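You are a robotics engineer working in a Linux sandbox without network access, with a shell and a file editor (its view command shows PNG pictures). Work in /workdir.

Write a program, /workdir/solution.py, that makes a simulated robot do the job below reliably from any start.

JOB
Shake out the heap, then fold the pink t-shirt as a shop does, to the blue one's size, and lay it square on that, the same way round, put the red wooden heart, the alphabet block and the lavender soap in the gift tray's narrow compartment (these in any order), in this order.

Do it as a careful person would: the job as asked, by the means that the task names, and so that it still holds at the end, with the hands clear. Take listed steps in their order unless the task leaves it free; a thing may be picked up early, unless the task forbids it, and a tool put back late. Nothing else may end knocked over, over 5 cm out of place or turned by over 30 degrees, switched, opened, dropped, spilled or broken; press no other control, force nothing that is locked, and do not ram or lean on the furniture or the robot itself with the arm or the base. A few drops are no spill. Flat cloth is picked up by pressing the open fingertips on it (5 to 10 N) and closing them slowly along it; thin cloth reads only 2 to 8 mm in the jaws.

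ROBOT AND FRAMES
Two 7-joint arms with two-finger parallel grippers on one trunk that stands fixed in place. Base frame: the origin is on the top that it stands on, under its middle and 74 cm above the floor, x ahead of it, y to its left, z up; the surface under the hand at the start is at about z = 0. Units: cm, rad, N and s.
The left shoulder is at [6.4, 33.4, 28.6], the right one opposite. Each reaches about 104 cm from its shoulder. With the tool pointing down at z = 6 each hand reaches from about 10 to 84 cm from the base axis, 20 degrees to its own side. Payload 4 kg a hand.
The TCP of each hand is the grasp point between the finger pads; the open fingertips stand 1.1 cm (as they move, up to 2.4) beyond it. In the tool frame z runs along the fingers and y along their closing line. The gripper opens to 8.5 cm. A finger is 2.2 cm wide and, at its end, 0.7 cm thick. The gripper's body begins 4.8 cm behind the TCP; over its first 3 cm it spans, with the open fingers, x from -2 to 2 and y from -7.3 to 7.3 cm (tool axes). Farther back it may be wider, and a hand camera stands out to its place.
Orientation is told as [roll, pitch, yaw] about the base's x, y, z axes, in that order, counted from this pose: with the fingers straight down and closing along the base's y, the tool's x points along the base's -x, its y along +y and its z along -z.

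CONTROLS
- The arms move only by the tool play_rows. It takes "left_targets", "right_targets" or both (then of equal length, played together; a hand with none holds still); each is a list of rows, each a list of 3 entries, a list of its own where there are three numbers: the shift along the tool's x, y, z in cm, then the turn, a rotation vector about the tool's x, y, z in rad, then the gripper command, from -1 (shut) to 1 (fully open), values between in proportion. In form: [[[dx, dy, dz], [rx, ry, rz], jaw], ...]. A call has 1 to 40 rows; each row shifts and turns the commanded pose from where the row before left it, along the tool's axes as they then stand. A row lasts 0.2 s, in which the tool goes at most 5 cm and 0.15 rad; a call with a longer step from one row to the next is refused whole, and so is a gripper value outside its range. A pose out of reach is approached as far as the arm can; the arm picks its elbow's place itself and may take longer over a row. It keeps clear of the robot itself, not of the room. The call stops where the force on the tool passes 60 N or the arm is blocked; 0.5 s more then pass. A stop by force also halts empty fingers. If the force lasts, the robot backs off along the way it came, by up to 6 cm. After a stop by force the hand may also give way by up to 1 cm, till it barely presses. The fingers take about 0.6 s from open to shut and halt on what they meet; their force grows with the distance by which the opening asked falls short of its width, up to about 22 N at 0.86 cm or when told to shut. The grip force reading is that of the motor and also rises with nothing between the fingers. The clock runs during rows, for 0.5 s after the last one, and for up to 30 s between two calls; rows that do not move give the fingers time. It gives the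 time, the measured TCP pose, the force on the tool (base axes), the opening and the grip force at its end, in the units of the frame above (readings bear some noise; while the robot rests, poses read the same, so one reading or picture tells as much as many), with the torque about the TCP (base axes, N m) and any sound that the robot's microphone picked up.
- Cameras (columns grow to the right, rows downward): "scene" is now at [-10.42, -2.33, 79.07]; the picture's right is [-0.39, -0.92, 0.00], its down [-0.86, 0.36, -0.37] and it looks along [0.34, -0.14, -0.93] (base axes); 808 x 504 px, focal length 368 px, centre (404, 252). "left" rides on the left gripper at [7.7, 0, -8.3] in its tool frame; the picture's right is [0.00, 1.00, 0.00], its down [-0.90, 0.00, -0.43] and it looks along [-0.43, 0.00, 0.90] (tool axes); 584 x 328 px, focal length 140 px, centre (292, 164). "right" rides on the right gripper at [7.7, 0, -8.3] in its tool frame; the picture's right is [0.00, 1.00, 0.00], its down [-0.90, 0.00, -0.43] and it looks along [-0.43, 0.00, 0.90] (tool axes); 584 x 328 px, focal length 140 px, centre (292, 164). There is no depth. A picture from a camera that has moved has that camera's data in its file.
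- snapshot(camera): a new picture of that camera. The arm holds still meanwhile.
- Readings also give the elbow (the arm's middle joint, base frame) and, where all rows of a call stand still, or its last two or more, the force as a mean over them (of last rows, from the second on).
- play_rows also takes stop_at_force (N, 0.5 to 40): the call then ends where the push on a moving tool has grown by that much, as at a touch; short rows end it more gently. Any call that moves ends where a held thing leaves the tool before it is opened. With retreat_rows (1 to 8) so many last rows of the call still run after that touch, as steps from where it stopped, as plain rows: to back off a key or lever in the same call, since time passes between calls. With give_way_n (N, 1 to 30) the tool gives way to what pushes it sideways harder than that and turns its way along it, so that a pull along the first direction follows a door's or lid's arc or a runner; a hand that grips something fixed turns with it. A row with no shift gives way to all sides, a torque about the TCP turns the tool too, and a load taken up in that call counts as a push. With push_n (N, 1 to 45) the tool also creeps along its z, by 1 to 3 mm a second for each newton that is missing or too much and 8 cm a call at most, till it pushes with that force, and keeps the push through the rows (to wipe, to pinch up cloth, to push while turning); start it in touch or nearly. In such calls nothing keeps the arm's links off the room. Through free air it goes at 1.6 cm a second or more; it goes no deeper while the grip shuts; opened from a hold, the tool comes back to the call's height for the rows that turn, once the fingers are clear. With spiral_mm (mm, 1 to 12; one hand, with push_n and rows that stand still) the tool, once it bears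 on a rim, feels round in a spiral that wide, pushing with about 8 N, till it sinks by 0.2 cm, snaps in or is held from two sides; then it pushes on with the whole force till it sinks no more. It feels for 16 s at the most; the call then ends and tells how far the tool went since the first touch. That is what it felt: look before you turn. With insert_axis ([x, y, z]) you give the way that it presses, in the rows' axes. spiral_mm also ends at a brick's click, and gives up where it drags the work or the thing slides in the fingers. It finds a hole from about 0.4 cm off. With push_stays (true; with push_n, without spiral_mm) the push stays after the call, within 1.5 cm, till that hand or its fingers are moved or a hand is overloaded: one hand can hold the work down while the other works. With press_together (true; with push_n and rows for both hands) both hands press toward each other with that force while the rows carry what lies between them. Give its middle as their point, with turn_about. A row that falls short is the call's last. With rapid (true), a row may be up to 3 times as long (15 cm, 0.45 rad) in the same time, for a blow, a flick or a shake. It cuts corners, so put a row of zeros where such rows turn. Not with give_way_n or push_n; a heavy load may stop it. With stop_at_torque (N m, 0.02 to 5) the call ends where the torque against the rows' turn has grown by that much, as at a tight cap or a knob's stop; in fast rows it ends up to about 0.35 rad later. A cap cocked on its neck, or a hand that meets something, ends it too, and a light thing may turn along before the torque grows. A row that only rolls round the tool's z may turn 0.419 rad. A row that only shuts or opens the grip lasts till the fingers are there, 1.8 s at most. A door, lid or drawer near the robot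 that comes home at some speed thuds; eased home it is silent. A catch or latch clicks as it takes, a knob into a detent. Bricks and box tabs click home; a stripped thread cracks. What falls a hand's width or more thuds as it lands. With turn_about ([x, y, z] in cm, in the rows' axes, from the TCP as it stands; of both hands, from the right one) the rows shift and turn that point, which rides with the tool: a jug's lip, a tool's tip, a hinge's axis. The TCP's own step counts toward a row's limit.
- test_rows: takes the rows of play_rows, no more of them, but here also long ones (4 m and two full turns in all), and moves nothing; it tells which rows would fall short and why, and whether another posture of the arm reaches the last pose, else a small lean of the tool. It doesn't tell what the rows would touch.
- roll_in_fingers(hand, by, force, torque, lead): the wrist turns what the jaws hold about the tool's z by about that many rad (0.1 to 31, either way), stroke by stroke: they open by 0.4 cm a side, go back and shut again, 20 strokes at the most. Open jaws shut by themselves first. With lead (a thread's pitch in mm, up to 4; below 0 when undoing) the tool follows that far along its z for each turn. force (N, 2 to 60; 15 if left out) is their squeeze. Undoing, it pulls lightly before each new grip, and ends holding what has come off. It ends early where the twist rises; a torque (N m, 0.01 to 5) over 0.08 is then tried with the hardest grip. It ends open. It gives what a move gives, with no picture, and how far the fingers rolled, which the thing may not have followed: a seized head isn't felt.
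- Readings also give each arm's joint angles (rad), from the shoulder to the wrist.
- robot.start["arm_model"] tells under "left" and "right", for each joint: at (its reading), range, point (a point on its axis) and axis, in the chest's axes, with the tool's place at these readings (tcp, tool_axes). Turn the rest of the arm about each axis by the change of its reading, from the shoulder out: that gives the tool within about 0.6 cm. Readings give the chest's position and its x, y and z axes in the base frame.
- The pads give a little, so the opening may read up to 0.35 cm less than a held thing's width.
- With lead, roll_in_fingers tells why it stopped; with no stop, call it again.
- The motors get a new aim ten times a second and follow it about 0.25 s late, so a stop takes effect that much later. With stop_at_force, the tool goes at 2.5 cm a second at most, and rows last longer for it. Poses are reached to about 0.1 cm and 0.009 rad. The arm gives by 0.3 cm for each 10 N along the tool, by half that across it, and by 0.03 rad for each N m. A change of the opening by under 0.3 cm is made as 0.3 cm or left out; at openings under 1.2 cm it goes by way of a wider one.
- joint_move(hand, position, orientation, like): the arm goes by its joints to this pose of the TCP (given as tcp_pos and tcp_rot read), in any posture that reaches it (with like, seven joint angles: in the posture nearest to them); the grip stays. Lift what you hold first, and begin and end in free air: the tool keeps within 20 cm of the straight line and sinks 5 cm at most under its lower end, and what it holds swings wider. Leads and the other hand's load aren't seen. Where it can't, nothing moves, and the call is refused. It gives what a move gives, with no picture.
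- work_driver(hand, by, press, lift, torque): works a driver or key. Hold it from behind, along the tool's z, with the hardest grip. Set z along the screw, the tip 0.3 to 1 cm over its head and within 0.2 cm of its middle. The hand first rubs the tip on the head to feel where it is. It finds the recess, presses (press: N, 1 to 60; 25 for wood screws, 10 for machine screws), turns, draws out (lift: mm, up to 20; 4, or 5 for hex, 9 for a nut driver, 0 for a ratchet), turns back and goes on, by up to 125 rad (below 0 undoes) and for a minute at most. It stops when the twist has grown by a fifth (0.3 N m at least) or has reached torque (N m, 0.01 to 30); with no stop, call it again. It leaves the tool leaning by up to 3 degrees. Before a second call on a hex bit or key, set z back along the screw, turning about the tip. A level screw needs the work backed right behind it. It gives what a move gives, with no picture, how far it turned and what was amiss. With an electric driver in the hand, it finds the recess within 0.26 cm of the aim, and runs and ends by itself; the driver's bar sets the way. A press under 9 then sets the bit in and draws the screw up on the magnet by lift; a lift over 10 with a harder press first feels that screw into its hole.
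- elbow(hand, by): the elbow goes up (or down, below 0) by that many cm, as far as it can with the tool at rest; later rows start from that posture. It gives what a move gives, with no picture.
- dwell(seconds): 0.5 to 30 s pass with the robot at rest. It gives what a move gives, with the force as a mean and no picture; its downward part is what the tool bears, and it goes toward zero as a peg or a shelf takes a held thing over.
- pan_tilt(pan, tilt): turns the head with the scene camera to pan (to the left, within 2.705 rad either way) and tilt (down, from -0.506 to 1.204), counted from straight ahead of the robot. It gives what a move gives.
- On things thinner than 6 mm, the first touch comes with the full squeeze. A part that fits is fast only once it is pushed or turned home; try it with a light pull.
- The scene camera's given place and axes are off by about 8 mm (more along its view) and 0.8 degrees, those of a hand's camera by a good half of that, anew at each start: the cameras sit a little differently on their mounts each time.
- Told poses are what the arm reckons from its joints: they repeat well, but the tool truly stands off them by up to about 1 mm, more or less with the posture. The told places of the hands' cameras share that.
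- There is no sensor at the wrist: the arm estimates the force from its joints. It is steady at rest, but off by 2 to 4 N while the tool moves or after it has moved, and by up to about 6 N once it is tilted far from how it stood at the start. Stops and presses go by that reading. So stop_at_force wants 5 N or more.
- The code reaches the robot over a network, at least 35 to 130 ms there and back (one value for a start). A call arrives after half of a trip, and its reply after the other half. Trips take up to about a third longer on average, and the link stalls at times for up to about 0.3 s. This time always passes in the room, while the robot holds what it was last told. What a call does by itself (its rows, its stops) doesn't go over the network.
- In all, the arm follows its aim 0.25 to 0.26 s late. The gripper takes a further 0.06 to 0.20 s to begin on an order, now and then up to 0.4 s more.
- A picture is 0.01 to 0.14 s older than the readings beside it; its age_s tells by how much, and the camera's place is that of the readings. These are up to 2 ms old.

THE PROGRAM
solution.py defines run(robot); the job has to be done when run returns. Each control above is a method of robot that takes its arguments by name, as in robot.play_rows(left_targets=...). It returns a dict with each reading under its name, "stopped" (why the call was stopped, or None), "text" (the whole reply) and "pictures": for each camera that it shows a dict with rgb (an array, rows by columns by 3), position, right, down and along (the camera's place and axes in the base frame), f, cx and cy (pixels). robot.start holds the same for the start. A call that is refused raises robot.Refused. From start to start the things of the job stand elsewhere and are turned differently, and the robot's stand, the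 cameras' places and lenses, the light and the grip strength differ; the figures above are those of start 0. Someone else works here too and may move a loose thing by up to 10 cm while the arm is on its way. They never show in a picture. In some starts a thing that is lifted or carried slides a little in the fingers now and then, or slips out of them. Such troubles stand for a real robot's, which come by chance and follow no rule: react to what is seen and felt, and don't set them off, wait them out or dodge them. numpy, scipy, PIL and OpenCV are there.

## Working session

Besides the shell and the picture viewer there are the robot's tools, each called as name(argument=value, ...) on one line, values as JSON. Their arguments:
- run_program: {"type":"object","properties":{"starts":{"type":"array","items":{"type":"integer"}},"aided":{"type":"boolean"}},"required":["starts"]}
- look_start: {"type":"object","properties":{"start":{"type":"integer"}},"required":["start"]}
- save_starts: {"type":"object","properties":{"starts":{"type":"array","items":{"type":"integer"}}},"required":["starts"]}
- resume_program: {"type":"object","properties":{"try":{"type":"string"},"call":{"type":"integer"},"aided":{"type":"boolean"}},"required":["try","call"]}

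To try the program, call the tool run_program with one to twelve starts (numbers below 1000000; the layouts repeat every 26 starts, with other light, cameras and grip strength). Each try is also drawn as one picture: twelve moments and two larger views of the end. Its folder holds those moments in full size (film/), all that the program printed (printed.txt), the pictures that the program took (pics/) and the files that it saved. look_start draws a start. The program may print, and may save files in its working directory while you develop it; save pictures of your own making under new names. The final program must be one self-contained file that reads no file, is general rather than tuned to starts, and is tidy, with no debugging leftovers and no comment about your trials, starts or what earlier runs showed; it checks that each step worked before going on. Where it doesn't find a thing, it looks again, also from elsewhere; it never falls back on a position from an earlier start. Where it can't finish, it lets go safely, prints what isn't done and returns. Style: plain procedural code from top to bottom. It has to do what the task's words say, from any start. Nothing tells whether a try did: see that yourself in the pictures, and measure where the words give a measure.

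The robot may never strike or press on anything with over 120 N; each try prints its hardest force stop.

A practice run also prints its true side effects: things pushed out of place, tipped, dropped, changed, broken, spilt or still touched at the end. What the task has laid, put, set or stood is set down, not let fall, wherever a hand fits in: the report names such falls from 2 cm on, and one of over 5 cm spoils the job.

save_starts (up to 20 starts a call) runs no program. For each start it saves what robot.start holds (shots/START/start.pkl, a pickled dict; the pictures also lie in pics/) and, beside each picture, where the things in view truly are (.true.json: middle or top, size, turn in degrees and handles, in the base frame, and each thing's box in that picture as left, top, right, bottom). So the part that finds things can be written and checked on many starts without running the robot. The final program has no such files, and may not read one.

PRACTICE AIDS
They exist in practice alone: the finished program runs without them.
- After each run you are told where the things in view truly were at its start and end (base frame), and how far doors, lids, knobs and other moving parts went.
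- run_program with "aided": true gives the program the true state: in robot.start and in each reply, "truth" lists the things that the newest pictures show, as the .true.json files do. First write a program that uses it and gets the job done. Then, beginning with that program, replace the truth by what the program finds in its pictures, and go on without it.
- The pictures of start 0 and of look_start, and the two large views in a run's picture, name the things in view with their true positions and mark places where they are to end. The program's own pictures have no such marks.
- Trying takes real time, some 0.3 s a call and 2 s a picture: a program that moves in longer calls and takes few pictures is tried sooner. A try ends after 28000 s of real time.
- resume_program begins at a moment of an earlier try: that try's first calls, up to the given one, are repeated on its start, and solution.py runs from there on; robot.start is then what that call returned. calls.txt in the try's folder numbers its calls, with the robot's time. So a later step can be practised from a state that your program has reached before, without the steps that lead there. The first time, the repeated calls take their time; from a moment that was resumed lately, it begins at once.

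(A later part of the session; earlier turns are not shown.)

```bash
cd /workdir; cat src/g_spread.py
```

```text
# ---------------------------------------------------------------- shaking the shirt out

HEM_END, COLLAR_END = -1, 1
HUNG_BY_CORNERS = np.array([(-19, 3), (19, 3), (13, -23), (-13, -23)], float)
HELD_AT = {HEM_END: 2.0, COLLAR_END: 27.0}  # how far up the shirt the hands hold it
SHOULDER_GRIP = 11.0
FOLD_PINCHES = [(sign * x, y) for sign in (-1, 1) for x, y in ((22, 23), (17, 23), (14.5, 2))]


def grab(points):
    """Take a fistful of the cloth near its middle, clear of other things; gives the hand that has it."""
    badness = np.linalg.norm(points - points.mean(0), axis=1) - 3 * np.clip(at_places(now["room"], points), 0, 7)
    place = points[badness.argmin()]
    side = nearer_hand(place)
    step_aside(OTHER[side], place)
    move({side: [rise(side, 16), to(place, 16, np.pi, (0, 0), OPEN), to(z=2.6)]})
    move({side: [to(opening=0, rows=4), to(z=now["aim"][side][2] + 4)]}, may_stop=True)
    if not holds(side):
        move({side: [to(opening=PINCH_OPENING, rows=4)]})
        lower(side)
        press_and_shut({side: np.zeros(2)})
        move({side: [to(z=now["aim"][side][2] + 4)]}, may_stop=True)
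    hands('grabbed')  #dbg
    if not holds(side):
        raise Trouble("the hand took no cloth")
    return side


def hanging_length(side):
    """How far the cloth hangs down from a hand, as the other hand sees it; a mere wad is hidden from there."""
    picture, tip = look(OTHER[side]), fingertips(side)
    level, drop = np.meshgrid(np.arange(-16, 16, CELL), np.arange(0, 43, CELL))
    places = tip[:2] + level[..., None] * across(bearing(tip - picture["position"]))
    found = patches(is_pink(tones_at(picture, places, tip[2] - drop)), 30)
    return np.clip(drop[found[0]].max() - 1, 14, 40) if found else 14


def lay_as_rope(side):
    """Shake what one hand holds and lay it down in a line, the lowest point first; gives the line's frame."""
    step_aside(OTHER[side], now["middle"], now["aim"][side], z=38)
    move({side: [to(z=30, lean=(0, 0)), to(z=43), to(now["middle"], 45, np.pi)]})
    shake([side])
    if hanging_length(side) < 24:
        shake([side], (0, -12 * SIDE[side], -4))
        shake([side])
    length = hanging_length(side)
    outline = np.array([(-7, -6), (7, -6), (7, length - 6), (3, length + 2), (-3, length + 2), (-7, length - 6)])
    frame, _ = free_place(outline, around(SIDE[side] * 0.8, 0.8), [(-4, 0), (4, 0), (-4, 4), (4, 4)])
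    move({side: [to(from_frame([0, -7], frame), length + 2), to(from_frame([0, length - 1], frame), 6)]})
    if not holds(side):
        raise Trouble("the cloth slipped from the hand")
    now["shirt"] = from_frame([0, length / 2], frame)
    log('rope', side, frame, 'hang', length)  #dbg
    return frame


def shake_heap():
    """Take the heap, shake it and lay it down beside the tray."""
    now["middle"] = np.array([36.0, np.clip(tray_edge() - 15, -12, 12)])
    map_table(board_margin=6)
    side = grab(GRID[look_down(now["shirt"], height=3.0)[0]])
    let_go({side: ahead(lay_as_rope(side)[2])}, PINCH_OPENING)


def look_beside(side, place):
    """The cloth around a place, seen by a free hand while the other still holds it."""
    y = SIDE[side] * max(SIDE[side] * place[1], SIDE[side] * now["aim"][OTHER[side]][1] + 16)
    move({side: [rise(side, 14), to([max(place[0] - 3, nearest_x(side, y, 35), 20), y], 30, np.pi, (0, 0), OPEN)]})
    picture = look(side)
    keep('rope', {k: v for k, v in picture.items() if k != 'tones'}, side)  #dbg
    patch = pink_patch(picture)
    if patch is None:
        raise Trouble("the laid cloth is not in sight")
    return patch


def pinch_tips(tips):
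    """Pinch a tip of the cloth with each hand: along the way it points, or askew where that suits the arm better."""
    aims, ways = {}, {}
    for side, (tip, outward) in tips.items():
        closings = bearing(outward) + np.array([0, -0.4, 0.4, -0.8, 0.8])
        number, plan, _ = easiest([{side: [aim_at(tip, 1, closing)]} for closing in closings], 0.04)
        aims[side], ways[side] = plan[side][0], ahead(closings[number])
    pinch(aims, ways, bite=2.3)


def pinch_a_corner(points):
    tip, outward = tip_of(points, points.mean(0))
    side = "left" if tip[1] > points[:, 1].mean() else "right"
    step_aside(OTHER[side], tip)
    pinch_tips({side: (tip, outward)})
    return side


def spread_between_hands():
    """Lift two held corners over a free place and draw them apart; gives that place and their span."""
    place, _ = min((free_place(HUNG_BY_CORNERS, around(way, 0.7), [(-13, -24), (0, -24), (13, -24)])
                    for way in (np.pi, 0)), key=lambda found: found[1])
    carry_pair(from_frame([0, -11], place), 38, wrap(place[2], np.pi))
    return place, stretch(42)


def lay_down(frame, length):
    """Shake what both hands hold and lay it out, so that the held edge ends in the middle of a frame."""
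    shake(SIDE)
    move({side: [to(place - ahead(frame[2]) * back * (length + 3), 0.8 + up * length)
                 for back, up in ((1, 1.03), (0.72, 0.82), (0.48, 0.53), (0.22, 0.2), (0, 0))]
          for side, place in pair_places(frame[:2], *pair_now()[1:]).items()})
    now["shirt"] = from_frame([0, -length / 2], frame)
    let_go({side: ahead(frame[2]) for side in SIDE})


def lay_by_corners(side):
    """Pass the shirt from hand to hand, each taking its lowest point, till two far corners are held; lay it out."""
    now["guesses"] = 0
    for _ in range(6):
        frame, other = lay_as_rope(side), OTHER[side]
        held = now["aim"][side][:2].copy()
        tip, outward = tip_of(GRID[look_beside(other, now["shirt"])], held + 10 * ahead(frame[2]))
        both = np.linalg.norm(tip - held) > 26
        if not both:
            let_go({side: ahead(frame[2])}, PINCH_OPENING)
            step_aside(side, tip)
        pinch_tips({other: (tip, outward)})
        if both:
            place, span = spread_between_hands()
            if span > 33:
                return lay_down(place, 23)
            move({side: [to(opening=PINCH_OPENING, rows=4), to(z=43)]})
        side = other
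    raise Trouble("no two far corners of the shirt came to hand")


def lay_by_sleeves(tips):
    pinch_tips(dict(zip(SIDE, sorted(tips, key=lambda tip: -tip[0][1]))))
    lay_down(spread_between_hands()[0], 25)


def ways_to_carry(grips, outward, frame, orders):
    """Plans for pinching two places of an edge and bringing them, spread, to a frame.

    With order 1 the first place ends on the frame's left. Each plan comes with the hands' heading."""
    plans, span = [], np.linalg.norm(grips[0] - grips[1])
    for order, (left, right) in itertools.product(orders, ((0, 1), (1, 0))):
        first = wrap(bearing(grips[left] - grips[right]) - np.pi / 2)
        last = wrap(frame[2] + (0 if (left == 0) == (order == 1) else np.pi))
        if max(abs(first), abs(last)) < 2.0:
            plan = {}
            for side, grip in (("left", grips[left]), ("right", grips[right])):
                closing = bearing(outward) + last - first
                plan[side] = [aim_at(grip, 1, bearing(outward))] + [
                    aim_at(pair_places(from_frame([0, back], frame), span, last)[side], z, closing)
                    for back, z in ((-30, 30), (0, 1))]
            plans.append((plan, last, frame))
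    return plans


def plan_lay(points, frame, end, face):
    """How to lay the shirt by its hem or its shoulders: the hands' aims, their last heading and the held edge's goal.

    It goes face down to the work place if its face (1 down, -1 up, 0 not known) and the arms allow that;
    else it goes sideways, whence they do."""
    local, outward = to_frame(points, frame), end * ahead(frame[2])
    sides = [sign * SHOULDER_GRIP if end == COLLAR_END else reach_of(local, 0, sign, 2.0) - sign * 1.8
             for sign in (-1, 1)]
    grips = from_frame([(x, reach_of(local, 1, end, x)) for x in sides], frame)
    home = np.r_[from_frame([0, HELD_AT[end]], now["place"]), now["place"][2] + np.pi * (end == HEM_END)]
    plans = ways_to_carry(grips, outward, home, [face * end] if face else [])
    if not plans or easiest([plan for plan, _, _ in plans])[2] > 1.3:
        found = [free_place(end * (SHIRT - [0, HELD_AT[end]]), around(way * np.pi / 2, 0.25), CORNERS * [11, 16.5] - [0, 13.5])
                 for way in (1, -1)]
        plans = [plan for goal, cost in found if cost < min(cost for _, cost in found) + 0.1
                 for plan in ways_to_carry(grips, outward, goal, (1, -1))]
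    number, aims, effort = easiest([plan for plan, _, _ in plans])
    now['lg'] = ('home' if plans[number][2] is home else 'side', 'strain', effort, 'tilt', jaw_tilt(aims))  #dbg
    return aims, *plans[number][1:]


def lay_by_end(points, frame, ends, face):
    """Take the shirt by the first of some ends that level jaws can pinch, shake it and lay it out.

    By any but the first it goes sideways, so that the first comes within easy reach."""
    for end in ends:
        aims, heading, goal = plan_lay(points, frame, end, face * (end == ends[0]))
        if jaw_tilt(aims) < 0.09:
            break
    log('lay_by_end', end, 'face', face, goal, 'heading', heading, *now['lg'])  #dbg
    now["end"], length = end, (end * (HELD_AT[end] - SHIRT[:, 1])).max()
    pinch({side: aims[side][0] for side in SIDE}, {side: end * ahead(frame[2]) for side in SIDE})
    carry_pair(from_frame([0, -length / 2], goal), length + 13, heading)
    stretch(37)
    lay_down(goal, length)


def lies_ready(patch, tones, frame, miss, neck):
    """Whether the shirt lies smooth and square at the work place, with no sleeve or corner tucked in."""
    leeway, local = np.clip((now["lays"] - 4) / 6, 0, 1), to_frame(GRID[patch], frame)
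    sleeves = local[abs(local[:, 1] - 23) < 4, 0]
    rough = roughness(patch, tones, within(np.r_[from_frame([0, 14.5], frame), frame[2]], [19, 22]))
    log('ready? miss', miss, 'rough', rough, 'sleeves', sleeves.min(), sleeves.max(), 'corner', corner_missing(GRID[patch], frame), 'neck', neck, 'leeway', leeway)  #dbg
    return (miss < 0.62 + 0.3 * leeway and rough < 3.9 + leeway and abs(neck[0]) < 2.4 + leeway
            and corner_missing(GRID[patch], frame) < CLEAN_CORNER + leeway
            and min(-sleeves.min(), sleeves.max()) > 14.8 - leeway and abs(wrap(frame[2] - now["place"][2])) < 0.35
            and np.linalg.norm(from_frame(PRINT, frame) - from_frame(PRINT, now["place"])) < 7)


def open_up(patch, face):
    """Lay a shirt that is not yet open by two neighbouring corners, if its outline shows them; else look for such."""
    points, (hem, hem_miss) = GRID[patch], fit(patch, HEM)
    now["guesses"] += 1
    if now["guesses"] <= 3 and len(points) * CELL ** 2 > 420:
        hem, sleeves = hem if hem_miss < CLEAN_HEM else hem_below_armpit(patch), sleeves_by_armpit(patch)
        log('GUESS', 'clean' if hem_miss < CLEAN_HEM else 'pit' if hem is not None else 'sleeves' if sleeves else 'none')  #dbg
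        if hem is not None:
            return lay_by_end(points, hem, [HEM_END], face)
        if sleeves is not None:
            return lay_by_sleeves(sleeves)
    lay_by_corners(pinch_a_corner(points))


def spread_out():
    """Shake the shirt and lay it out, again and again, till it lies ready; gives its frame and its points."""
    while clock() < now["deadline"]:
        patch, tones = look_down(now["shirt"])
        points, (body, body_miss), hem_miss = GRID[patch], fit(patch, BODY), fit(patch, HEM)[1]
        area, face = len(points) * CELL ** 2, -1 if shows_print(patch, tones, body) else 1
        log('STATE area %d body %.2f hem %.2f face %d' % (area, body_miss, hem_miss, face), body, score())  #dbg
        if now["failures"] >= 2 or at_places(now["room"], points.mean(0)) < 0:
            lay_by_corners(grab(points))
        elif area > 720 and body_miss < 1.0 or area > 800 and body_miss < 1.25:
            now.update(lays=now["lays"] + 1, guesses=0)
            neck = collar_seam(patch, tones, body, *BACK_SEAM)[0]
            if face == 1 and lies_ready(patch, tones, body, body_miss, neck):
                return body - [0, 0, neck[0] / neck[1]], points
            clean = hem_miss < CLEAN_HEM and corner_missing(points, body) < CLEAN_CORNER + 0.4
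            lay_by_end(points, body, [-now["end"], now["end"]] if clean else [COLLAR_END], face)
        else:
            open_up(patch, face if area > 720 and body_miss < 1.5 else 0)
        now["failures"] = 0
    raise Trouble("time ran out before the shirt lay flat")
```

```bash
cd /workdir; cat src/h_fold.py
```

```text
# ---------------------------------------------------------------- folding and stacking

SIDE_FOLD = 7.7    # from the shirt's middle line
HEM_FOLD = 16.3    # from the collar's end
LEAN_APART = 0.09  # of two hands that work close together


def plan_pair(grips, outward, ends, turn=0.0, apart=0.0):
    """Each hand's first and last aim for pinching two places of an edge and taking them on to their ends.

    Both may lean along the edge, which takes a wrist away from its shoulder and keeps the jaws level."""
    along = unit(grips[0] - grips[1])
    orders = [order for order in ((0, 1), (1, 0)) if abs(wrap(bearing(grips[order[0]] - grips[order[1]]) - np.pi / 2)) < 2.3]
    plans = [{side: [aim_at(grips[k], 1, bearing(outward), along * (lean + apart * (1 - 2 * k))),
                     aim_at(ends[k], 6, bearing(outward) + turn, ahead(bearing(along) + turn) * apart * (1 - 2 * k))]
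              for side, k in zip(SIDE, order)}
             for lean in sorted(np.arange(-5, 6) * 0.09, key=abs) for order in orders]
    number, aims, effort = easiest(plans, 0.01)
    log('pair', effort, *[a[0] for a in aims.values()], 'tilt', jaw_tilt(aims))  #dbg
    return aims


def fold_over(grips, outward, line, z, apart=0.0):
    """Pinch an edge, carry it in an arc over a fold line through a place, lay it down and let go."""
    aims = plan_pair(grips, outward, grips - 2 * np.outer((grips - line) @ outward, outward), apart=apart)
    pinch({side: aims[side][0] for side in SIDE}, {side: outward for side in SIDE})
    paths = {}
    for side in SIDE:
        start = now["aim"][side][:2]
        radius = (start - line) @ outward
        paths[side] = [to(start - outward * radius * (1 - np.cos(angle)), z + 0.7 * radius * np.sin(angle), rows=2)
                       for angle in np.linspace(0, np.pi, 9)[2:]]
    move(paths)
    hands('turned')  #dbg
    let_go({side: -outward for side in SIDE})


def fold_side(points, frame, sign):
    """Fold a side of the shirt, with its sleeve, onto its back."""
    local = to_frame(points, frame)
    levels = reach_of(local, 1, -1, sign * 10) + 1.8, np.clip(local[(sign * local[:, 0]).argmax(), 1] - 0.3, 22, 26)
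    grips = from_frame([(reach_of(local, 0, sign, y), y) for y in levels], frame)
    fold_over(grips, sign * across(frame[2]), from_frame([sign * SIDE_FOLD, 0], frame), 1.2)


def near_corners(points, frame, inset):
    """The places to pinch at the end of a strip that is opposite its collar."""
    local = to_frame(points, frame)
    sides = [reach_of(local, 0, sign, local[:, 1].min() + 4) - sign * inset for sign in (-1, 1)]
    return np.array([(x, reach_of(local, 1, -1, x)) for x in sides])


def look_folded(heading, z, height, least, most):
    """The folded shirt's points, frame and size; raises Trouble unless it is square and of the size wanted."""
    patch, tones = look_down(now["shirt"], z, height)
    frame, size = box_around(GRID[patch], heading)
    log('FOLDED', frame, size, patch.sum() / 16 / size.prod(), roughness(patch, tones, within(frame, [12, 7])), score())  #dbg
    if (size < least).any() or (size > most).any() or patch.sum() * CELL ** 2 < 0.86 * size.prod():
        raise Trouble("a fold came out askew")
    if size[1] < 25 and roughness(patch, tones, within(frame, [12, 7])) > 13:
        raise Trouble("a fold came out rumpled")
    return GRID[patch], frame, size


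def fold(frame, points):
    """Fold both sides in and the hem up to the collar; gives the folded shirt's points, frame and size."""
    fold_side(points, frame, 1)
    fold_side(GRID[look_down(now["shirt"])[0]], frame, -1)
    now["shirt"] = from_frame([0, 16], frame)
    points, frame, size = look_folded(frame[2], 30, 1.0, (14.3, 31.5), (17.5, 35.8))
    fold_over(from_frame(near_corners(points, frame, 2.3), frame), -ahead(frame[2]),
              from_frame([0, size[1] / 2 - HEM_FOLD], frame), 2.0, LEAN_APART)
    now["shirt"] = from_frame([0, 8], frame)
    return look_folded(frame[2], 22, 1.5, (14.3, 15.8), (18.0, 19.3))


def stack(points, frame, size):
    """Lift the folded shirt by its fold and turn it over onto the pile, the collar touching first.

    While it hangs the hands draw and lean apart, which keeps its side folds from unrolling."""
    pile, edge = now["pile"], near_corners(points, frame, 1.8)
    aims = plan_pair(from_frame(edge, frame), -ahead(frame[2]), from_frame(edge * [1, -1], pile),
                     wrap(pile[2] - frame[2]), LEAN_APART)
    for side, (first, last) in aims.items():
        way = -reachable_axes(side, last)[:, 2]
        first[4:6] = unit(way[:2]) * min(np.arccos(min(way[2], 1)), 0.45)
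    pinch({side: aims[side][0] for side in SIDE}, {side: -ahead(frame[2]) for side in SIDE}, 2.4)
    held = {side: to_frame(now["aim"][side][:2], frame) for side in SIDE}
    hang = size[1] / 2 - np.mean([place[1] for place in held.values()])
    lifts, lays = {}, {}
    for side, (x, y) in held.items():
        lean, apart, last = now["aim"][side][4:6], -0.32 * SIDE[side], hang - size[1] / 2 - 0.6
        lifts[side] = [to(from_frame([1.07 * x, y + along * hang], frame), up * hang,
                          lean=lean + apart * min(up, 1) * across(frame[2]), rows=2)
                       for along, up in ((0.05, 0.25), (0.25, 0.6), (0.6, 0.95), (0.8, 1.45))]
        lays[side] = [to(from_frame([1.07 * x - 0.2 - 0.5 * back, last - back * (hang + 1.5)], pile), PILE_TOP + 1 + up * hang,
                         aims[side][1][3], lean + apart * min(2 * back, 1) * across(pile[2]), rows=2)
                      for back, up in ((1, 1.25), (1, 0.92), (0.72, 0.78), (0.45, 0.52), (0.2, 0.22), (0, 0))]
    move(lifts)
    move({side: path[:1] for side, path in lays.items()}, step=3)
    now["shirt"] = pile[:2]
    move({side: path[1:] for side, path in lays.items()})
    hands('packet laid')  #dbg
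    let_go({side: ahead(pile[2]) for side in SIDE}, 2.4)


def look_at_pile():
    """Find the blue shirt anew, from near."""
    pile = find_pile(hover(now["pile"][:2], 26))
    if pile is None:
        pile = find_pile(hover(now["pile"][:2], 38))
    if pile is None:
        raise Trouble("the blue shirt is not in sight")
    now["pile"] = pile
    log('pile', pile, true('blue'))  #dbg
    map_table()


def sticking_out(local):
    """By how much a folded shirt's points reach beyond its sides and beyond its fold."""
    return max((sign * local[:, axis]).max()
               - np.median([sign * reach_of(local, axis, sign, at) for at in np.linspace(-6, 6, 13) + local[:, 1 - axis].mean()])
               for axis, sign in ((0, -1), (0, 1), (1, 1)))


def check_stack():
    """Raises Trouble unless the pink shirt lies smooth and square on the blue one, its collar in the middle on top."""
    patch, tones = look_down(now["pile"][:2], 26, PILE_TOP + 1.4)
    local, inside = to_frame(GRID[patch], now["pile"]), ndimage.binary_erosion(patch, iterations=4)
    beyond, size = np.r_[local.max(0), -local.min(0)] - np.tile(PILE / 2, 2), np.ptp(local, axis=0)
    printed, light = inside & ~is_pink(tones), np.nan_to_num(tones[..., 2])
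    pleats = inside & (ndimage.grey_closing(light, size=7) - light > 0.3) & (distance_from(printed) > 0.6)
    collar, darkness = collar_seam(patch, tones, now["pile"], *FRONT_SEAM)
    log('STACKED beyond', beyond, 'fill', len(local) / 16 / size.prod(), 'out', sticking_out(local), 'print', printed.sum() / 16, 'collar', collar, darkness, 'pleats', pleats.sum() / 16, true('pink'), true('blue'))  #dbg
    if (beyond.max() > 1.4 or beyond.min() < -2.0 or abs(size - PILE).max() > 2.2 or sticking_out(local) > 1.4
            or len(local) * CELL ** 2 < 0.83 * size.prod()):
        raise Trouble("the pink shirt does not lie square on the blue one")
    if pleats.sum() * CELL ** 2 > 1.0 or printed.sum() * CELL ** 2 < 5:
        raise Trouble("the pink shirt does not lie smooth")
    if darkness < 0.04 or abs(collar[0] - local[:, 0].mean()) > 2.0:
        raise Trouble("the pink shirt's collar is not in the middle")


def lay_shirt_on_pile():
    folded = fold(*spread_out())
    look_at_pile()
    stack(*folded)
    check_stack()
```

```bash
cd /workdir; cat src/c_see.py src/d_table.py src/e_grip.py
```

```text
# ---------------------------------------------------------------- seeing
# Colours are told as three tones, counted from the table's: rosy (red and blue against green),
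# warm (red against blue) and light. A top view holds them for each cell of a level plane.

CELL = 0.25
GRID = np.dstack(np.meshgrid(np.arange(0, 64, CELL), np.arange(-84, 92, CELL), indexing="ij"))


def project(picture, points):
    rays = points - picture["position"]
    depth = np.maximum(rays @ picture["along"], 1e-3)
    return (picture["cx"] - 0.5 + picture["f"] * (rays @ picture["right"]) / depth,
            picture["cy"] - 0.5 + picture["f"] * (rays @ picture["down"]) / depth)


def tones_at(picture, places, z):
    """The tones that a picture shows at an array of places at height z; NaN where it shows none."""
    u, v = project(picture, np.dstack([places, np.broadcast_to(z, places.shape[:2])]))
    return cv2.remap(picture["tones"], u.astype(np.float32), v.astype(np.float32), cv2.INTER_LINEAR,
                     borderValue=(np.nan,) * 3)


def at_places(view, places):
    cells = np.clip(np.rint((places - GRID[0, 0]) / CELL).astype(int), 0, np.array(view.shape) - 1)
    return view[cells[..., 0], cells[..., 1]]


def add_tones(picture, camera):
    rgb = cv2.GaussianBlur(picture["rgb"].astype(np.float32), (0, 0), 0.8) + 4
    red, green, blue = np.log(rgb).transpose(2, 0, 1)
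    picture["tones"] = np.dstack([red + blue - 2 * green, red - blue, np.log(rgb.mean(2))])
    if camera not in now["tint"]:
        middle = (abs(GRID[..., 0] - 30) < 20) & (abs(GRID[..., 1]) < 35)
        now["tint"][camera] = np.nanmedian(tones_at(picture, GRID, 0)[middle], axis=0)
    picture["tones"] -= now["tint"][camera]
    return picture


def view_axes(picture):
    return np.array([picture["right"], picture["down"], picture["along"]])


def look(side):
    picture = call("snapshot", camera=side)["pictures"][side]
    picture["position"] = picture["position"] + now["offset"].get(side, np.zeros(3)) @ view_axes(picture)
    return add_tones(picture, side)


def camera_offset(pictures, position, axes):
    """How far a hand's camera sits from its told place, along its own axes, by where it shows the open fingertips."""
    picture = pictures[-1]
    dark = np.max([each["tones"][..., 2] for each in pictures], axis=0) < -0.75
    v, u = (np.indices(dark.shape) + 0.5 - np.reshape([picture["cy"], picture["cx"]], (2, 1, 1))) / picture["f"]
    inner, top = [], []
    for sign in (-1, 1):
        labels = ndimage.label(dark & (abs(v - 0.24) < 0.18) & (abs(sign * u - 0.4) < 0.25))[0]
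        finger = labels == np.bincount(labels[labels > 0], minlength=1).argmax()
        inner.append(sign * (sign * u[finger]).min())
        top.append(v[finger].min())
    edges = position + np.array([(-1.1, 0, 0.75), (1.1, 0, 0.75)]) @ axes.T
    near, far = (edges - picture["position"]) @ view_axes(picture).T
    depth = OPEN / (inner[1] - inner[0])
    forward = near[2] - depth
    return np.array([near[0] - np.mean(inner) * depth, far[1] - np.mean(top) * (far[2] - forward), forward])


def find_cameras():
    """Note where both hands' cameras truly sit; of pictures from several places, only the fingers are dark in all."""
    pictures = {side: [] for side in SIDE}
    for x, y in ((44, 30), (52, 19), (52, 34)):
        move({side: [to([x, y * sign], 38)] for side, sign in SIDE.items()})
        for side in SIDE:
            pictures[side].append(look(side))
    for side in SIDE:
        offset = camera_offset(pictures[side], *measured_pose(side))
        log('camera mm', side, offset * 10)  #dbg
        if (abs(offset) < [1.5, 1.5, 2.5]).all():
            now["offset"][side] = offset


def hover(place, z, side=None, upright=True):
    """A picture from a hand held over a place, with the other hand out of its way.

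    Near its shoulder a hand has to lean and then sees little ahead; an upright one stays farther out."""
    side = side or nearer_hand(place)
    over = [max(place[0] - 3, upright * nearest_x(side, place[1], np.interp(z, [3, 20], [25.5, 35])), 18), place[1]]
    travel({side: to(over, z, np.pi, (0, 0), OPEN), OTHER[side]: aside(OTHER[side], place)}, 14)
    picture = look(side)
    keep('hover', {k: v for k, v in picture.items() if k != 'tones'}, side)  #dbg
    return picture


def is_pink(tones):
    rosy, warm, light = np.moveaxis(tones, -1, 0)
    return (rosy > 0.16) & (rosy < 0.65) & (warm < 0.7 * rosy - 0.02) & (warm > -0.3) & (light > -1.5)


def is_blue(tones):
    rosy, warm, light = np.moveaxis(tones, -1, 0)
    return (warm < -0.34) & (rosy > -0.07) & (rosy < 0.25) & (light > -0.7)


def is_green(tones):
    rosy, warm, light = np.moveaxis(tones, -1, 0)
    return (rosy < -0.10) & (warm < 0.03) & (light < -0.1) & (light > -1.2)


def patches(mask, least):
    """The patches of a top view's mask of at least that area, with their holes filled, largest first."""
    labels, count = ndimage.label(ndimage.binary_opening(mask, np.ones((3, 3))))
    areas = np.bincount(labels.ravel(), minlength=count + 1)[1:] * CELL ** 2
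    return [ndimage.binary_fill_holes(labels == k + 1) for k in np.argsort(-areas) if areas[k] >= least]


def distance_from(mask):
    """For each cell its distance from a mask, below zero inside it."""
    return (ndimage.distance_transform_edt(~mask) - ndimage.distance_transform_edt(mask)) * CELL


def box_around(points, heading):
    """The frame nearest to a heading, and the size, of the smallest rectangle around points."""
    middle, _, degrees = cv2.minAreaRect(points.astype(np.float32))
    frame = np.r_[middle, heading + wrap(np.radians(degrees) - heading, np.pi / 2)]
    return frame, np.ptp(to_frame(points, frame), axis=0)
# ---------------------------------------------------------------- the table

TRAY, BOARD, PILE = np.array([23.0, 32.0]), np.array([10.0, 26.0]), np.array([16.3, 17.8])
TRAY_FROM_PILE, COMPARTMENT_FROM_TRAY = 4.3, 11.8  # both toward the collar
DIVIDER = -7.85
NEAR_LIMIT, FAR_LIMIT = 15.0, 55.0                # of where both hands can work on cloth
PILE_TOP, RIM_TOP, BOARD_TOP = 4.5, 2.6, 0.8


def within(frame, size):
    return (abs(to_frame(GRID, frame)) < np.asarray(size) / 2).all(axis=-1)


def tray_of(pile):
    return np.r_[from_frame([0, -TRAY_FROM_PILE], pile), pile[2]]


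def tray_edge():
    """How far to the right the tray reaches."""
    return from_frame(CORNERS * TRAY / 2, tray_of(now["pile"]))[:, 1].min()


def find_pile(picture, covered=False):
    """Frame of the pile's middle, heading away from its collars; it may be covered with the pink shirt."""
    tones = tones_at(picture, GRID, PILE_TOP - 0.5 + covered)
    for patch in patches(is_blue(tones) | is_pink(tones) & covered, 180):
        frame, size = box_around(GRID[patch], 0.0)
        if patch.sum() * CELL ** 2 > 0.82 * size.prod() and abs(size - 17).max() < 3:
            return frame
    return None


def find_board(picture):
    """Frame of the board's middle, heading along it."""
    green = ndimage.binary_closing(is_green(tones_at(picture, GRID, BOARD_TOP)), np.ones((5, 5)))
    for patch in patches(green, 120):
        frame, size = box_around(GRID[patch], 0.0)
        if abs(np.sort(size) - BOARD).max() < 3.5:
            return frame + [0, 0, np.pi / 2 * (size[0] > size[1])]
    return None


def first_found(find, pictures):
    return next((found for found in map(find, pictures) if found is not None), None)


def survey():
    """Find the pile, the board, the heap and the table's edges, from high up and then from elsewhere."""
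    pictures = []
    for x, y in ((44, 30), (36, 16), (40, 46)):
        move({side: [to([x, y * sign], 38)] for side, sign in SIDE.items()})
        pictures += [look(side) for side in SIDE]
        keep('survey', *[{k: v for k, v in p.items() if k != 'tones'} for p in pictures[-2:]])  #dbg
        pile = first_found(find_pile, pictures[::2] + pictures[1::2])
        board = first_found(find_board, pictures[1::2] + pictures[::2])
        heaps = [patch for patch in (pink_patch(picture, 3.0) for picture in pictures) if patch is not None]
        if pile is not None and board is not None and heaps:
            break
    else:
        raise Trouble("the blue shirt, the board or the pink shirt is not in sight")
    bare = np.zeros(GRID.shape[:2], bool)
    for picture in pictures:
        tones = tones_at(picture, GRID, 0)
        rosy, warm, light = np.moveaxis(tones, -1, 0)
        bare |= (abs(rosy) < 0.12) & (warm > -0.33) & (warm < 0.2) & (light > -0.6) | is_pink(tones)
    bare |= within(board, BOARD + 5) | within(tray_of(pile), TRAY + 6)
    off_table = ndimage.binary_opening(~bare, np.ones((9, 9)), border_value=1) | (GRID[..., 0] > FAR_LIMIT)
    now.update(pile=pile, tray=tray_of(pile), board=board, board_home=board, off_table=off_table,
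               shirt=GRID[max(heaps, key=np.sum)].mean(0))


def map_heights(*things):
    """Note how low a hand may go at each cell, given things as (frame, size, least height)."""
    now["height"] = np.full(GRID.shape[:2], 0.15)
    for frame, size, height in things:
        now["height"] = np.maximum(now["height"], height * within(frame, size))


def map_table(board_margin=0.0):
    """Note for work on cloth each cell's height, its room to the nearest thing and how bad it is to lay cloth there."""
    board, tray = now["board"], tray_of(now["pile"])
    map_heights((board, BOARD + 2, BOARD_TOP + 0.5), (board, BOARD - 2, BOARD_TOP + 4.2),
                (tray, TRAY + 2, RIM_TOP + 0.6), (now["pile"], PILE + 2, PILE_TOP + 0.5))
    on_board, on_tray = within(board, BOARD + 2 * board_margin), within(tray, TRAY)
    cost = 10.0 * now["off_table"]
    cost[on_board], cost[on_tray], cost[within(board, BOARD - 4)] = 1.0, 2.5, 5.0
    cost[GRID[..., 0] < NEAR_LIMIT] = 3.0
    now.update(room=distance_from(within(board, BOARD) | on_tray),
               cost=ndimage.gaussian_filter(cost, 1.5 / CELL, mode="nearest"))


def filled(outline, spacing=2.0):
    """Evenly spaced points inside an outline."""
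    low, high = outline.min(0), outline.max(0)
    points = np.dstack(np.meshgrid(*[np.linspace(a + 0.3, b - 0.3, int((b - a) / spacing) + 1)
                                     for a, b in zip(low, high)])).reshape(-1, 2)
    return points[[cv2.pointPolygonTest(outline.astype(np.float32), tuple(p), False) >= 0 for p in points]]


def free_place(outline, headings, to_pinch=()):
    """The frame in which an outline lies freest, with room for a finger at the places to be pinched.

    Among equals it is near the middle of the work and near the first heading. Also gives its cost."""
    points = filled(outline)
    centre = points.mean(0)
    middles = np.dstack(np.meshgrid(np.arange(24, 46.0), np.arange(-26, 32.0))).reshape(-1, 2)
    best = None
    for heading in headings:
        cloth, fingers = (middles[:, None] + from_frame(np.reshape(part, (-1, 2)) - centre, np.array([0, 0, heading]))
                          for part in (points, to_pinch))
        cramp = np.maximum(4 - at_places(now["room"], fingers), 0)
        costs = (at_places(now["cost"], cloth).mean(1) + 0.008 * (cramp ** 2).sum(1)
                 + 0.06 * abs(wrap(heading - headings[0])) + 2e-4 * ((middles - now["middle"]) ** 2).sum(1))
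        if best is None or costs.min() < best[1]:
            best = np.r_[from_frame(-centre, np.r_[middles[costs.argmin()], heading]), heading], costs.min()
    return best


def around(heading, spread):
    """Headings within a spread of one, that one first."""
    return heading + np.r_[0, np.linspace(-spread, spread, 2 * int(spread / 0.08) + 1)]
# ---------------------------------------------------------------- taking hold of cloth and letting go

def edge_seen(side, edge, outward):
    """The cloth's edge as the hand over it sees it."""
    steps = np.arange(-3.0, 3.0, 0.1)
    places = edge + steps[:, None, None] * outward + np.linspace(-0.9, 0.9, 7)[:, None] * across(bearing(outward))
    rosy, warm, light = np.moveaxis(tones_at(look(side), places, 0.6), -1, 0)
    pink = ((rosy > 0.17) & (warm < rosy + 0.15) & (light > -1.5)).mean(axis=1) > 0.4  # also in the hand's shadow
    if not pink.any():
        raise Trouble("the cloth's edge is not where it was")
    return edge if pink[-1] else edge + outward * steps[pink].max()


def press_and_shut(outwards):
    """Press the fingertips down and shut the jaws so that the finger on the cloth stays where it is."""
    rows = {}
    for side, outward in outwards.items():
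        shift = (measured_pose(side)[1].T @ np.r_[-outward, 0] * PINCH_OPENING / 8).tolist()
        still = [0, 0, 0]
        rows[side + "_targets"] = ([[still, still, jaw(PINCH_OPENING)]] * 2
                                   + [[shift, still, jaw(PINCH_OPENING * k / 4)] for k in (3, 2, 1, 0)]
                                   + [[still, still, -1]])
    call("play_rows", push_n=7, **rows)
    for side in outwards:
        now["aim"][side][[0, 1, 2, 6]] = *fingertips(side), 0


def pinch_middle(edge, outward, bite):
    """Where the open jaws go to pinch an edge: farther in where a finger would come down on a thing."""
    for depth in np.arange(bite, bite + 7, 0.25):
        middle = edge + outward * (PINCH_OPENING / 2 - depth)
        if at_places(now["room"], middle + np.outer([-1, 1], outward) * (PINCH_OPENING / 2 + 0.3)).min() > 2.2:
            return middle
    raise Trouble("there is no room for a pinch")


def pinch(aims, outwards, bite=2.5):
    """Pinch the cloth's edge at each hand's aim, and lift it a little."""
    waiting = list(aims)
    for depth in (bite, bite + 0.8):
        goals = {side: to(pinch_middle(aims[side][:2], outwards[side], depth), 8,
                          aims[side][3], aims[side][4:6], PINCH_OPENING) for side in waiting}
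        if depth == bite:
            travel(goals, 8)
        else:
            move({side: [to(opening=PINCH_OPENING, rows=3), rise(side, 8), goals[side]] for side in waiting})
        edges = {side: edge_seen(side, aims[side][:2], outwards[side]) for side in waiting}
        move({side: [to(pinch_middle(edges[side], outwards[side], depth), 4.5), to(z=0.2, rows=2)]
              for side in waiting})
        if max(fingertips(side)[2] for side in waiting) > 2.4:
            raise Trouble("a thing is in the way of a pinch")
        press_and_shut({side: outwards[side] for side in waiting})
        move({side: [to(z=now["aim"][side][2] + 1.4, rows=2)] for side in waiting}, may_stop=True)
        waiting = [side for side in waiting if not holds(side, 0.19)]
        hands('pinched tilt %s' % np.array([measured_pose(s)[1][2, 1] * np.sign(measured_pose(s)[1][:2, 1] @ outwards[s]) * 100 for s in aims]))  #dbg
        if not waiting:
            return
    let_go({side: -outwards[side] for side in aims})
    raise Trouble("a pinch took no cloth")


def let_go(ways, opening=1.8):
    """Open a little and sweep on along each hand's way, which unrolls the pinched edge; then rise."""
    paths = {}
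    for side, way in ways.items():
        place, z = now["aim"][side][:2], now["aim"][side][2]
        paths[side] = [to(opening=opening, rows=3), to(place + 2.1 * way, z + 0.3, rows=3),
                       to(place + 3.5 * way, z + 1.4, rows=2), to(z=z + 8)]
    move(paths)


def shake(sides, stroke=(0, 0, -13)):
    paths = {}
    for side in sides:
        start = now["aim"][side][:3]
        paths[side] = [to(place[:2], place[2]) for place in [start + stroke, start + stroke, start, start] * 2]
    move(paths, step=14, rapid=True)


def pair_now():
    """Middle and span of the two hands, and the heading that has the left one on its left."""
    left, right = now["aim"]["left"][:2], now["aim"]["right"][:2]
    return (left + right) / 2, np.linalg.norm(left - right), wrap(bearing(left - right) - np.pi / 2)


def pair_places(middle, span, heading):
    return {side: middle - sign * span / 2 * across(heading) for side, sign in SIDE.items()}


def carry_pair(middle, z, heading):
    """Lift what both hands hold and bring it, turning with it, over a place."""
    start, span, first = pair_now()
    yaws = {side: now["aim"][side][3] for side in SIDE}
    paths = {side: [rise(side, 13)] for side in SIDE}
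    for share, height in zip(np.linspace(0, 1, 5), [0.7, 0.95, 1, 1, 1]):
        places = pair_places(start + share * (middle - start), span - 1, first + share * (heading - first))
        for side in SIDE:
            paths[side].append(to(places[side], z * height, yaws[side] + share * (heading - first), (0, 0)))
    move(paths)


def stretch(widest):
    """Draw the hands apart till the cloth between them is taut; gives their span."""
    middle, span, heading = pair_now()

    def set_span(width):
        move({side: [to(place)] for side, place in pair_places(middle, width, heading).items()})
        return (reading("left", "contact_force") - reading("right", "contact_force"))[:2] @ across(heading)

    span += 0.6
    slack, pull = set_span(span), 0
    while span < widest and pull < 6:
        span += 1.2
        pull = set_span(span) - slack
    set_span(span - 0.8)
    log('span', span, pull)  #dbg
    if not all(map(holds, SIDE)):
        raise Trouble("the cloth slipped from a hand")
    return span
```

```bash
cd /workdir; cat src/f_shape.py src/i_board.py src/j_find.py
```

```text
# ---------------------------------------------------------------- the pink shirt's shape

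HALF_SHIRT = np.array([(12.8, 0), (12.8, 18.3), (16.2, 17.5), (20.3, 24.2), (11, 29.8), (5, 32.7), (2.5, 32.1)])
SHIRT = np.vstack([HALF_SHIRT, HALF_SHIRT[::-1] * [-1, 1]])
PRINT = np.array([0, 20.5])
HEM, BODY = 8.5, 14.0  # how far up the sides a fit goes; the body's also takes in the neck
CLEAN_HEM = 0.56       # the most by which the fit of a hem that lies flat misses
CLEAN_CORNER = 2.1     # the most that is missing at its corners
BACK_SEAM, FRONT_SEAM = (30.2, 0.075), (-2.0, -0.15)  # the collar's level and curve: lying flat, and on the pile


def pink_patch(picture, z=0.7):
    found = patches(is_pink(tones_at(picture, GRID, z)), 40)
    return found[0] if found else None


def search_shirt():
    """Where the pink shirt lies, seen from high up with both hands and then from nearer."""
    for x, y in ((44, 30), (34, 18), (34, 48)):
        travel({side: to([x, y * sign], 38, np.pi, (0, 0), OPEN) for side, sign in SIDE.items()}, 20)
        found = [GRID[patch] for patch in (pink_patch(look(side), 3.0) for side in SIDE) if patch is not None]
        if found:
            return max(found, key=len).mean(0)
    raise Trouble("the pink shirt is not in sight")


def look_down(middle, z=30.0, height=0.7):
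    """The shirt from straight above: its patch of a top view, and that view."""
    for _ in range(4):
        picture = hover(middle, z)
        patch = pink_patch(picture, height)
        seen = search_shirt() if patch is None else GRID[patch].mean(0)
        if patch is not None and np.linalg.norm(seen - middle) < 7:
            now["shirt"] = seen
            os.rename("s%03d_hover.pkl" % now['n'], "s%03d_down.pkl" % now['n'])  #dbg
            return patch, tones_at(picture, GRID, height)
        middle = seen
    raise Trouble("the pink shirt is not where it was seen")


def fit(patch, part):
    """The frame in which a part of the flat shirt's outline matches a patch best, and by how much it misses."""
    points = np.dstack(np.meshgrid(np.arange(-15.75, 16, 1.5), np.arange(-2, 36, 1.5))).reshape(-1, 2)
    wanted = np.array([-cv2.pointPolygonTest(SHIRT.astype(np.float32), tuple(point), True) for point in points])
    used = (abs(wanted) < 2.4) & ((points[:, 1] < part) | (abs(points[:, 0]) < 9) & (part == BODY))
    centre = points[used].mean(0)
    points, wanted, outside = points[used] - centre, wanted[used], np.clip(distance_from(patch), -3, 3)
    middle, heading = GRID[patch].mean(0), 0.0
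    for reach, shifts, swing, turns in ((15, 21, np.pi, 49), (1.5, 7, 0.15, 11), (0.5, 5, 0.03, 5)):
        middles = middle + np.dstack(np.meshgrid(*[np.linspace(-reach, reach, shifts)] * 2)).reshape(-1, 2)
        best = None
        for turn in heading + np.linspace(-swing, swing, turns):
            misses = at_places(outside, middles[:, None] + from_frame(points, np.array([0, 0, turn]))) - wanted
            errors = np.sqrt((misses ** 2).mean(1))
            if best is None or errors.min() < best[0]:
                best = errors.min(), middles[errors.argmin()], turn
        error, middle, heading = best
    return np.r_[from_frame(-centre, np.r_[middle, heading]), wrap(heading)], error


def shows_print(patch, tones, frame):
    near = np.linalg.norm(GRID - from_frame(PRINT, frame), axis=-1) < 8
    return (near & ndimage.binary_erosion(patch, iterations=4) & ~is_pink(tones)).sum() * CELL ** 2 > 5


def roughness(patch, tones, middle):
    """How strongly creases show in a middle part of the cloth."""
    light = np.nan_to_num(tones[..., 2])
    creases = abs(ndimage.gaussian_filter(light, 0.3 / CELL) - ndimage.gaussian_filter(light, 1.0 / CELL))
    middle = middle & ndimage.binary_erosion(patch, iterations=8)
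    return 100 * np.percentile(creases[middle], 97) if middle.any() else 99.0


def collar_seam(patch, tones, frame, level, curve):
    """The middle of the collar's seam, a dark arc near a level of a frame, and how dark it is."""
    light = ndimage.gaussian_filter(np.nan_to_num(tones[..., 2]), 0.7)
    lines = np.clip(ndimage.grey_closing(light, size=6) - light, 0, 0.2) * ndimage.binary_erosion(patch)
    xs = np.linspace(-4.4, 4.4, 15)
    arcs = np.array([np.c_[x + xs, level + y + slope * xs + curve * xs ** 2] for x, y, slope in
                     itertools.product(np.linspace(-4.5, 4.5, 37), np.linspace(-2.5, 2.5, 21), np.linspace(-0.12, 0.12, 5))])
    darkness = at_places(lines, from_frame(arcs, frame)).mean(axis=1)
    return arcs[darkness.argmax(), len(xs) // 2], darkness.max()


def corner_missing(points, frame):
    """By how much the worse corner of the hem is tucked under."""
    x, y = to_frame(points, frame).T
    return HALF_SHIRT[0, 0] - min((x - y).max(), (-x - y).max())


def reach_of(points, axis, sign, at):
    """How far points reach along an axis, one way, where the other coordinate has a given value."""
    line = points[abs(points[:, 1 - axis] - at) < 0.6, axis]
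    if not len(line):
        raise Trouble("the cloth has no edge where one should be")
    return sign * (sign * line).max()


def tip_of(points, start):
    """The point of the cloth farthest from a place, and the way it points."""
    distances = np.linalg.norm(points - start, axis=1)
    tip = points[distances > distances.max() - 0.4].mean(0)
    tip = points[np.linalg.norm(points - tip, axis=1).argmin()]
    return tip, unit(tip - points[np.linalg.norm(points - tip, axis=1) < 5].mean(0))


def armpit(patch):
    """The depth and the bottom of the deepest dent in a patch's outline, and its two ends, the nearer first."""
    outline = max(cv2.findContours(patch.astype(np.uint8), cv2.RETR_EXTERNAL, cv2.CHAIN_APPROX_NONE)[0], key=len)
    dents = cv2.convexityDefects(outline, np.sort(cv2.convexHull(outline, returnPoints=False), axis=0))
    if dents is None:
        raise Trouble("the cloth has no outline")
    *marks, depth = dents[dents[:, 0, 3].argmax(), 0]
    *ends, pit = GRID[outline[marks, 0, 1], outline[marks, 0, 0]]
    return depth / 256 * CELL, pit, sorted(ends, key=lambda end: np.linalg.norm(end - pit))


def hem_below_armpit(patch):
    """The hem's frame, where a side seam runs from an armpit to a hem of about the right width; else None."""
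    depth, pit, (_, corner) = armpit(patch)
    points, down = GRID[patch], unit(corner - pit)
    inward = across(bearing(down)) * np.sign((points.mean(0) - pit) @ across(bearing(down)))
    other = points[(points @ (down + inward)).argmax()]
    if depth < 2.8 or np.linalg.norm(corner - pit) < 13 or not 20 < np.linalg.norm(other - corner) < 28:
        return None
    up = across(bearing(other - corner))
    return np.r_[(corner + other) / 2, bearing(-up * np.sign(up @ down))]


def sleeves_by_armpit(patch):
    """The tips of both sleeves, where the shirt lies folded from one sleeve to the far hem corner; else None."""
    depth, pit, ends = armpit(patch)
    points = GRID[patch]
    far = tip_of(points, pit)
    if depth < 2.8 or min(np.linalg.norm(far[0] - end) for end in ends) < 28:
        return None
    sleeve = min(ends, key=lambda end: at_places(distance_from(patch), np.linspace(end, far[0], 9)).mean())
    return far, tip_of(points[np.linalg.norm(points - sleeve, axis=1) < 6], pit + 0.2 * (far[0] - pit))
# ---------------------------------------------------------------- making room

WORK_WIDTH = 52.0  # wanted between the tray and the board


def way_for_board():
    """The board's middles after one push along an axis and after another, which best clear the table beside the tray."""
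    board, body = now["board"], filled(CORNERS * BOARD / 2)
    room = distance_from(now["off_table"] | (GRID[..., 0] < NEAR_LIMIT - 1))
    least = min(at_places(room, from_frame(body, board)).min(), 2.0) - 0.3
    best = np.inf, []
    for end, axis in itertools.product(itertools.product(np.arange(-24, 25, 3.0), repeat=2), np.eye(2)):
        stops = np.array([(0, 0), end * axis, end])
        points = from_frame(body + np.linspace(stops[:2], stops[1:], 6).reshape(-1, 1, 2), board)
        if at_places(room, points).min() >= least:
            pushes = [(stops[k], stops[k + 1]) for k in (0, 1) if (stops[k] != stops[k + 1]).any()]
            fingers = [from_frame(a + unit(a - b) * (BOARD / 2 + 3), board) for push in pushes for a, b in (push, push[::-1])]
            cramp = max([0] + [25.5 - np.linalg.norm(finger - SHOULDER["right"][:2]) for finger in fingers])
            cost = (max(points[-1, :, 1].max() - tray_edge() + WORK_WIDTH, 0)
                    + 0.15 * np.abs(end).sum() + len(pushes) + 0.3 * cramp)
            if cost < best[0]:
                best = cost, [from_frame(stop, board) for _, stop in pushes]
    return best[1]


def look_at_board():
    for z in (22, 30, 38):
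        board = find_board(hover(now["board"][:2], z))
        if board is not None:
            now["board"] = np.r_[board[:2], now["board"][2] + wrap(board[2] - now["board"][2], np.pi)]
            log('board', now["board"], true('green board'))  #dbg
            return now["board"]
    raise Trouble("the board is not in sight")


def push_board(goal):
    """Push the board by its edges, along the axes it had at the start, till its middle is at a place."""
    map_heights((tray_of(now["pile"]), TRAY + 2, PILE_TOP + 4))
    for _ in range(5):
        frame = np.r_[look_at_board()[:2], now["board_home"][2]]
        offset = to_frame(goal, frame)
        if abs(offset).max() < 1.5:
            return
        way = np.sign(offset) * np.eye(2)[abs(offset).argmax()]
        start, end = from_frame([-way * (BOARD / 2 + 2.6), way * (abs(offset) - BOARD / 2 - 1.1)], frame)
        aims = easiest([{side: [aim_at(place, 1, bearing(end - start) + np.pi / 2) for place in (start, end)]}
                        for side in SIDE])[1]
        (side, (aim, _)), = aims.items()
        step_aside(OTHER[side], start, end)
        move({side: [rise(side, 10), to(start, 10, aim[3], (0, 0), 3.0), to(z=5.5)]})
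        if lower(side) < 0.45:
            move({side: [to(end, 0)]}, step=1.2)
            hands('pushed')  #dbg
            move({side: [to(end + unit(start - end), rows=2)]})
            now["board"] = np.r_[from_frame(way * abs(offset), frame), frame[2]]
        move({side: [to(z=10)]})
    raise Trouble("the board does not go where it is pushed")


def choose_work_place():
    """Choose where the shirt is to lie for folding."""
    map_table()
    now["middle"] = np.array([38.0, np.clip(tray_edge() - WORK_WIDTH / 2, -12, 12)])
    now["place"], cost = free_place(SHIRT[SHIRT[:, 1] < 30], around(0, 0.4), FOLD_PINCHES)
    now["middle"] = from_frame([0, 15], now["place"])
    log('place', now['place'], cost)  #dbg
# ---------------------------------------------------------------- finding the small things and the tray

ITEMS = {"heart": 1.8, "soap": 2.2, "block": 3.6}  # their heights


def open_to_search(picture, places):
    """Which places a picture shows steeply enough, the pile and what lies beyond the tray left out."""
    local = to_frame(places, now["pile"])
    return ((np.linalg.norm(places - picture["position"][:2], axis=-1) < picture["position"][2] - 3)
            & (abs(local).max(axis=-1) > 12) & (local[..., 0] > -14) & ~at_places(now["off_table"], places))


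def find_block(picture):
    """A square of wood with an edge on every side and a dark letter in its middle."""
    local = np.dstack(np.meshgrid(*[np.arange(-22, 22, 0.125)] * 2, indexing="ij"))
    best = 0.03, None
    for heading in np.arange(0, np.pi / 2, 0.1):
        places = from_frame(local, np.r_[picture["position"][:2], heading])
        rosy, warm, light = np.moveaxis(np.nan_to_num(tones_at(picture, places, 4.1), nan=-1), -1, 0)
        wood = ((abs(rosy) < 0.2) & (warm > -0.12)).astype(np.float32)
        ring_wood, ring_light, ring_square = (
            (cv2.blur(tone, (23, 23)) * 23 ** 2 - cv2.blur(tone, (17, 17)) * 17 ** 2) / (23 ** 2 - 17 ** 2)
            for tone in (wood, light + warm, (light + warm) ** 2))
        letter = ring_light - cv2.erode(cv2.blur(light + warm, (3, 3)), np.ones((9, 9)))
        sides = []
        for axis, size in enumerate(((21, 3), (3, 21))):
            edge = cv2.blur(abs(np.gradient(light, axis=axis)) + abs(np.gradient(warm, axis=axis)), size)
            sides += [np.roll(edge, shift, axis) for shift in (-14, 14)]
        lettered = (ring_wood > 0.9) & (letter > 0.25) & (ring_square - ring_light ** 2 < (0.33 * letter) ** 2)
        scores = lettered * open_to_search(picture, places) * 4 / sum(1 / (side + 1e-4) for side in sides)
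        if scores.max() > best[0]:
            best = scores.max(), np.r_[places.reshape(-1, 2)[scores.argmax()], heading]
    now['bs'] = best[0]  #dbg
    return best[1]


def find_item(name, picture):
    """The frame of the heart, the soap or the block, heading across its narrow way; None if not seen."""
    if name == "block":
        return find_block(picture)
    rosy, warm, _ = np.moveaxis(tones_at(picture, GRID, 0.5 + 0.7 * ITEMS[name]), -1, 0)
    mask = (rosy > 0.45) & (warm > 0)
    if name == "soap":
        purple = (rosy > 0.17) & (warm < -0.03) & ~ndimage.binary_dilation(mask & (warm > 0.08), iterations=6)
        mask = ndimage.binary_closing(purple, np.ones((9, 9)))
    for patch in patches(mask & open_to_search(picture, GRID), 7):
        frame, size = box_around(GRID[patch], 0.0)
        if size.max() < 7:
            return np.r_[GRID[patch].mean(0), frame[2] + np.pi / 2 * (size[0] < size[1])]
    return None


def find_tray(picture, guess):
    """The frame, near a guess, in which the tray's rims run along bright lines; None if they don't."""
    x, y = TRAY / 2 - 0.25
    rims = np.vstack([np.linspace([-x, level], [x, level], 24) for level in (-y, DIVIDER, y)]
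                     + [np.linspace([side, -y], [side, y], 30) for side in (-x, x)])
    light = np.nan_to_num(tones_at(picture, GRID, RIM_TOP)[..., 2])
    ridges = np.clip(light - ndimage.grey_opening(light, size=6), 0, 0.2)
    for reach, swing, blur in ((5, 0.12, 2.0), (0.6, 0.024, 0.7)):
        frames = guess + np.array(list(itertools.product(*[np.linspace(-reach, reach, 21)] * 2,
                                                         np.linspace(-swing, swing, 9))))
        scores = at_places(ndimage.gaussian_filter(ridges, blur),
                           np.array([from_frame(rims, frame) for frame in frames])).mean(axis=1)
        guess = frames[scores.argmax()]
    now['ts'] = scores.max()  #dbg
    return guess if scores.max() > 0.055 else None
```

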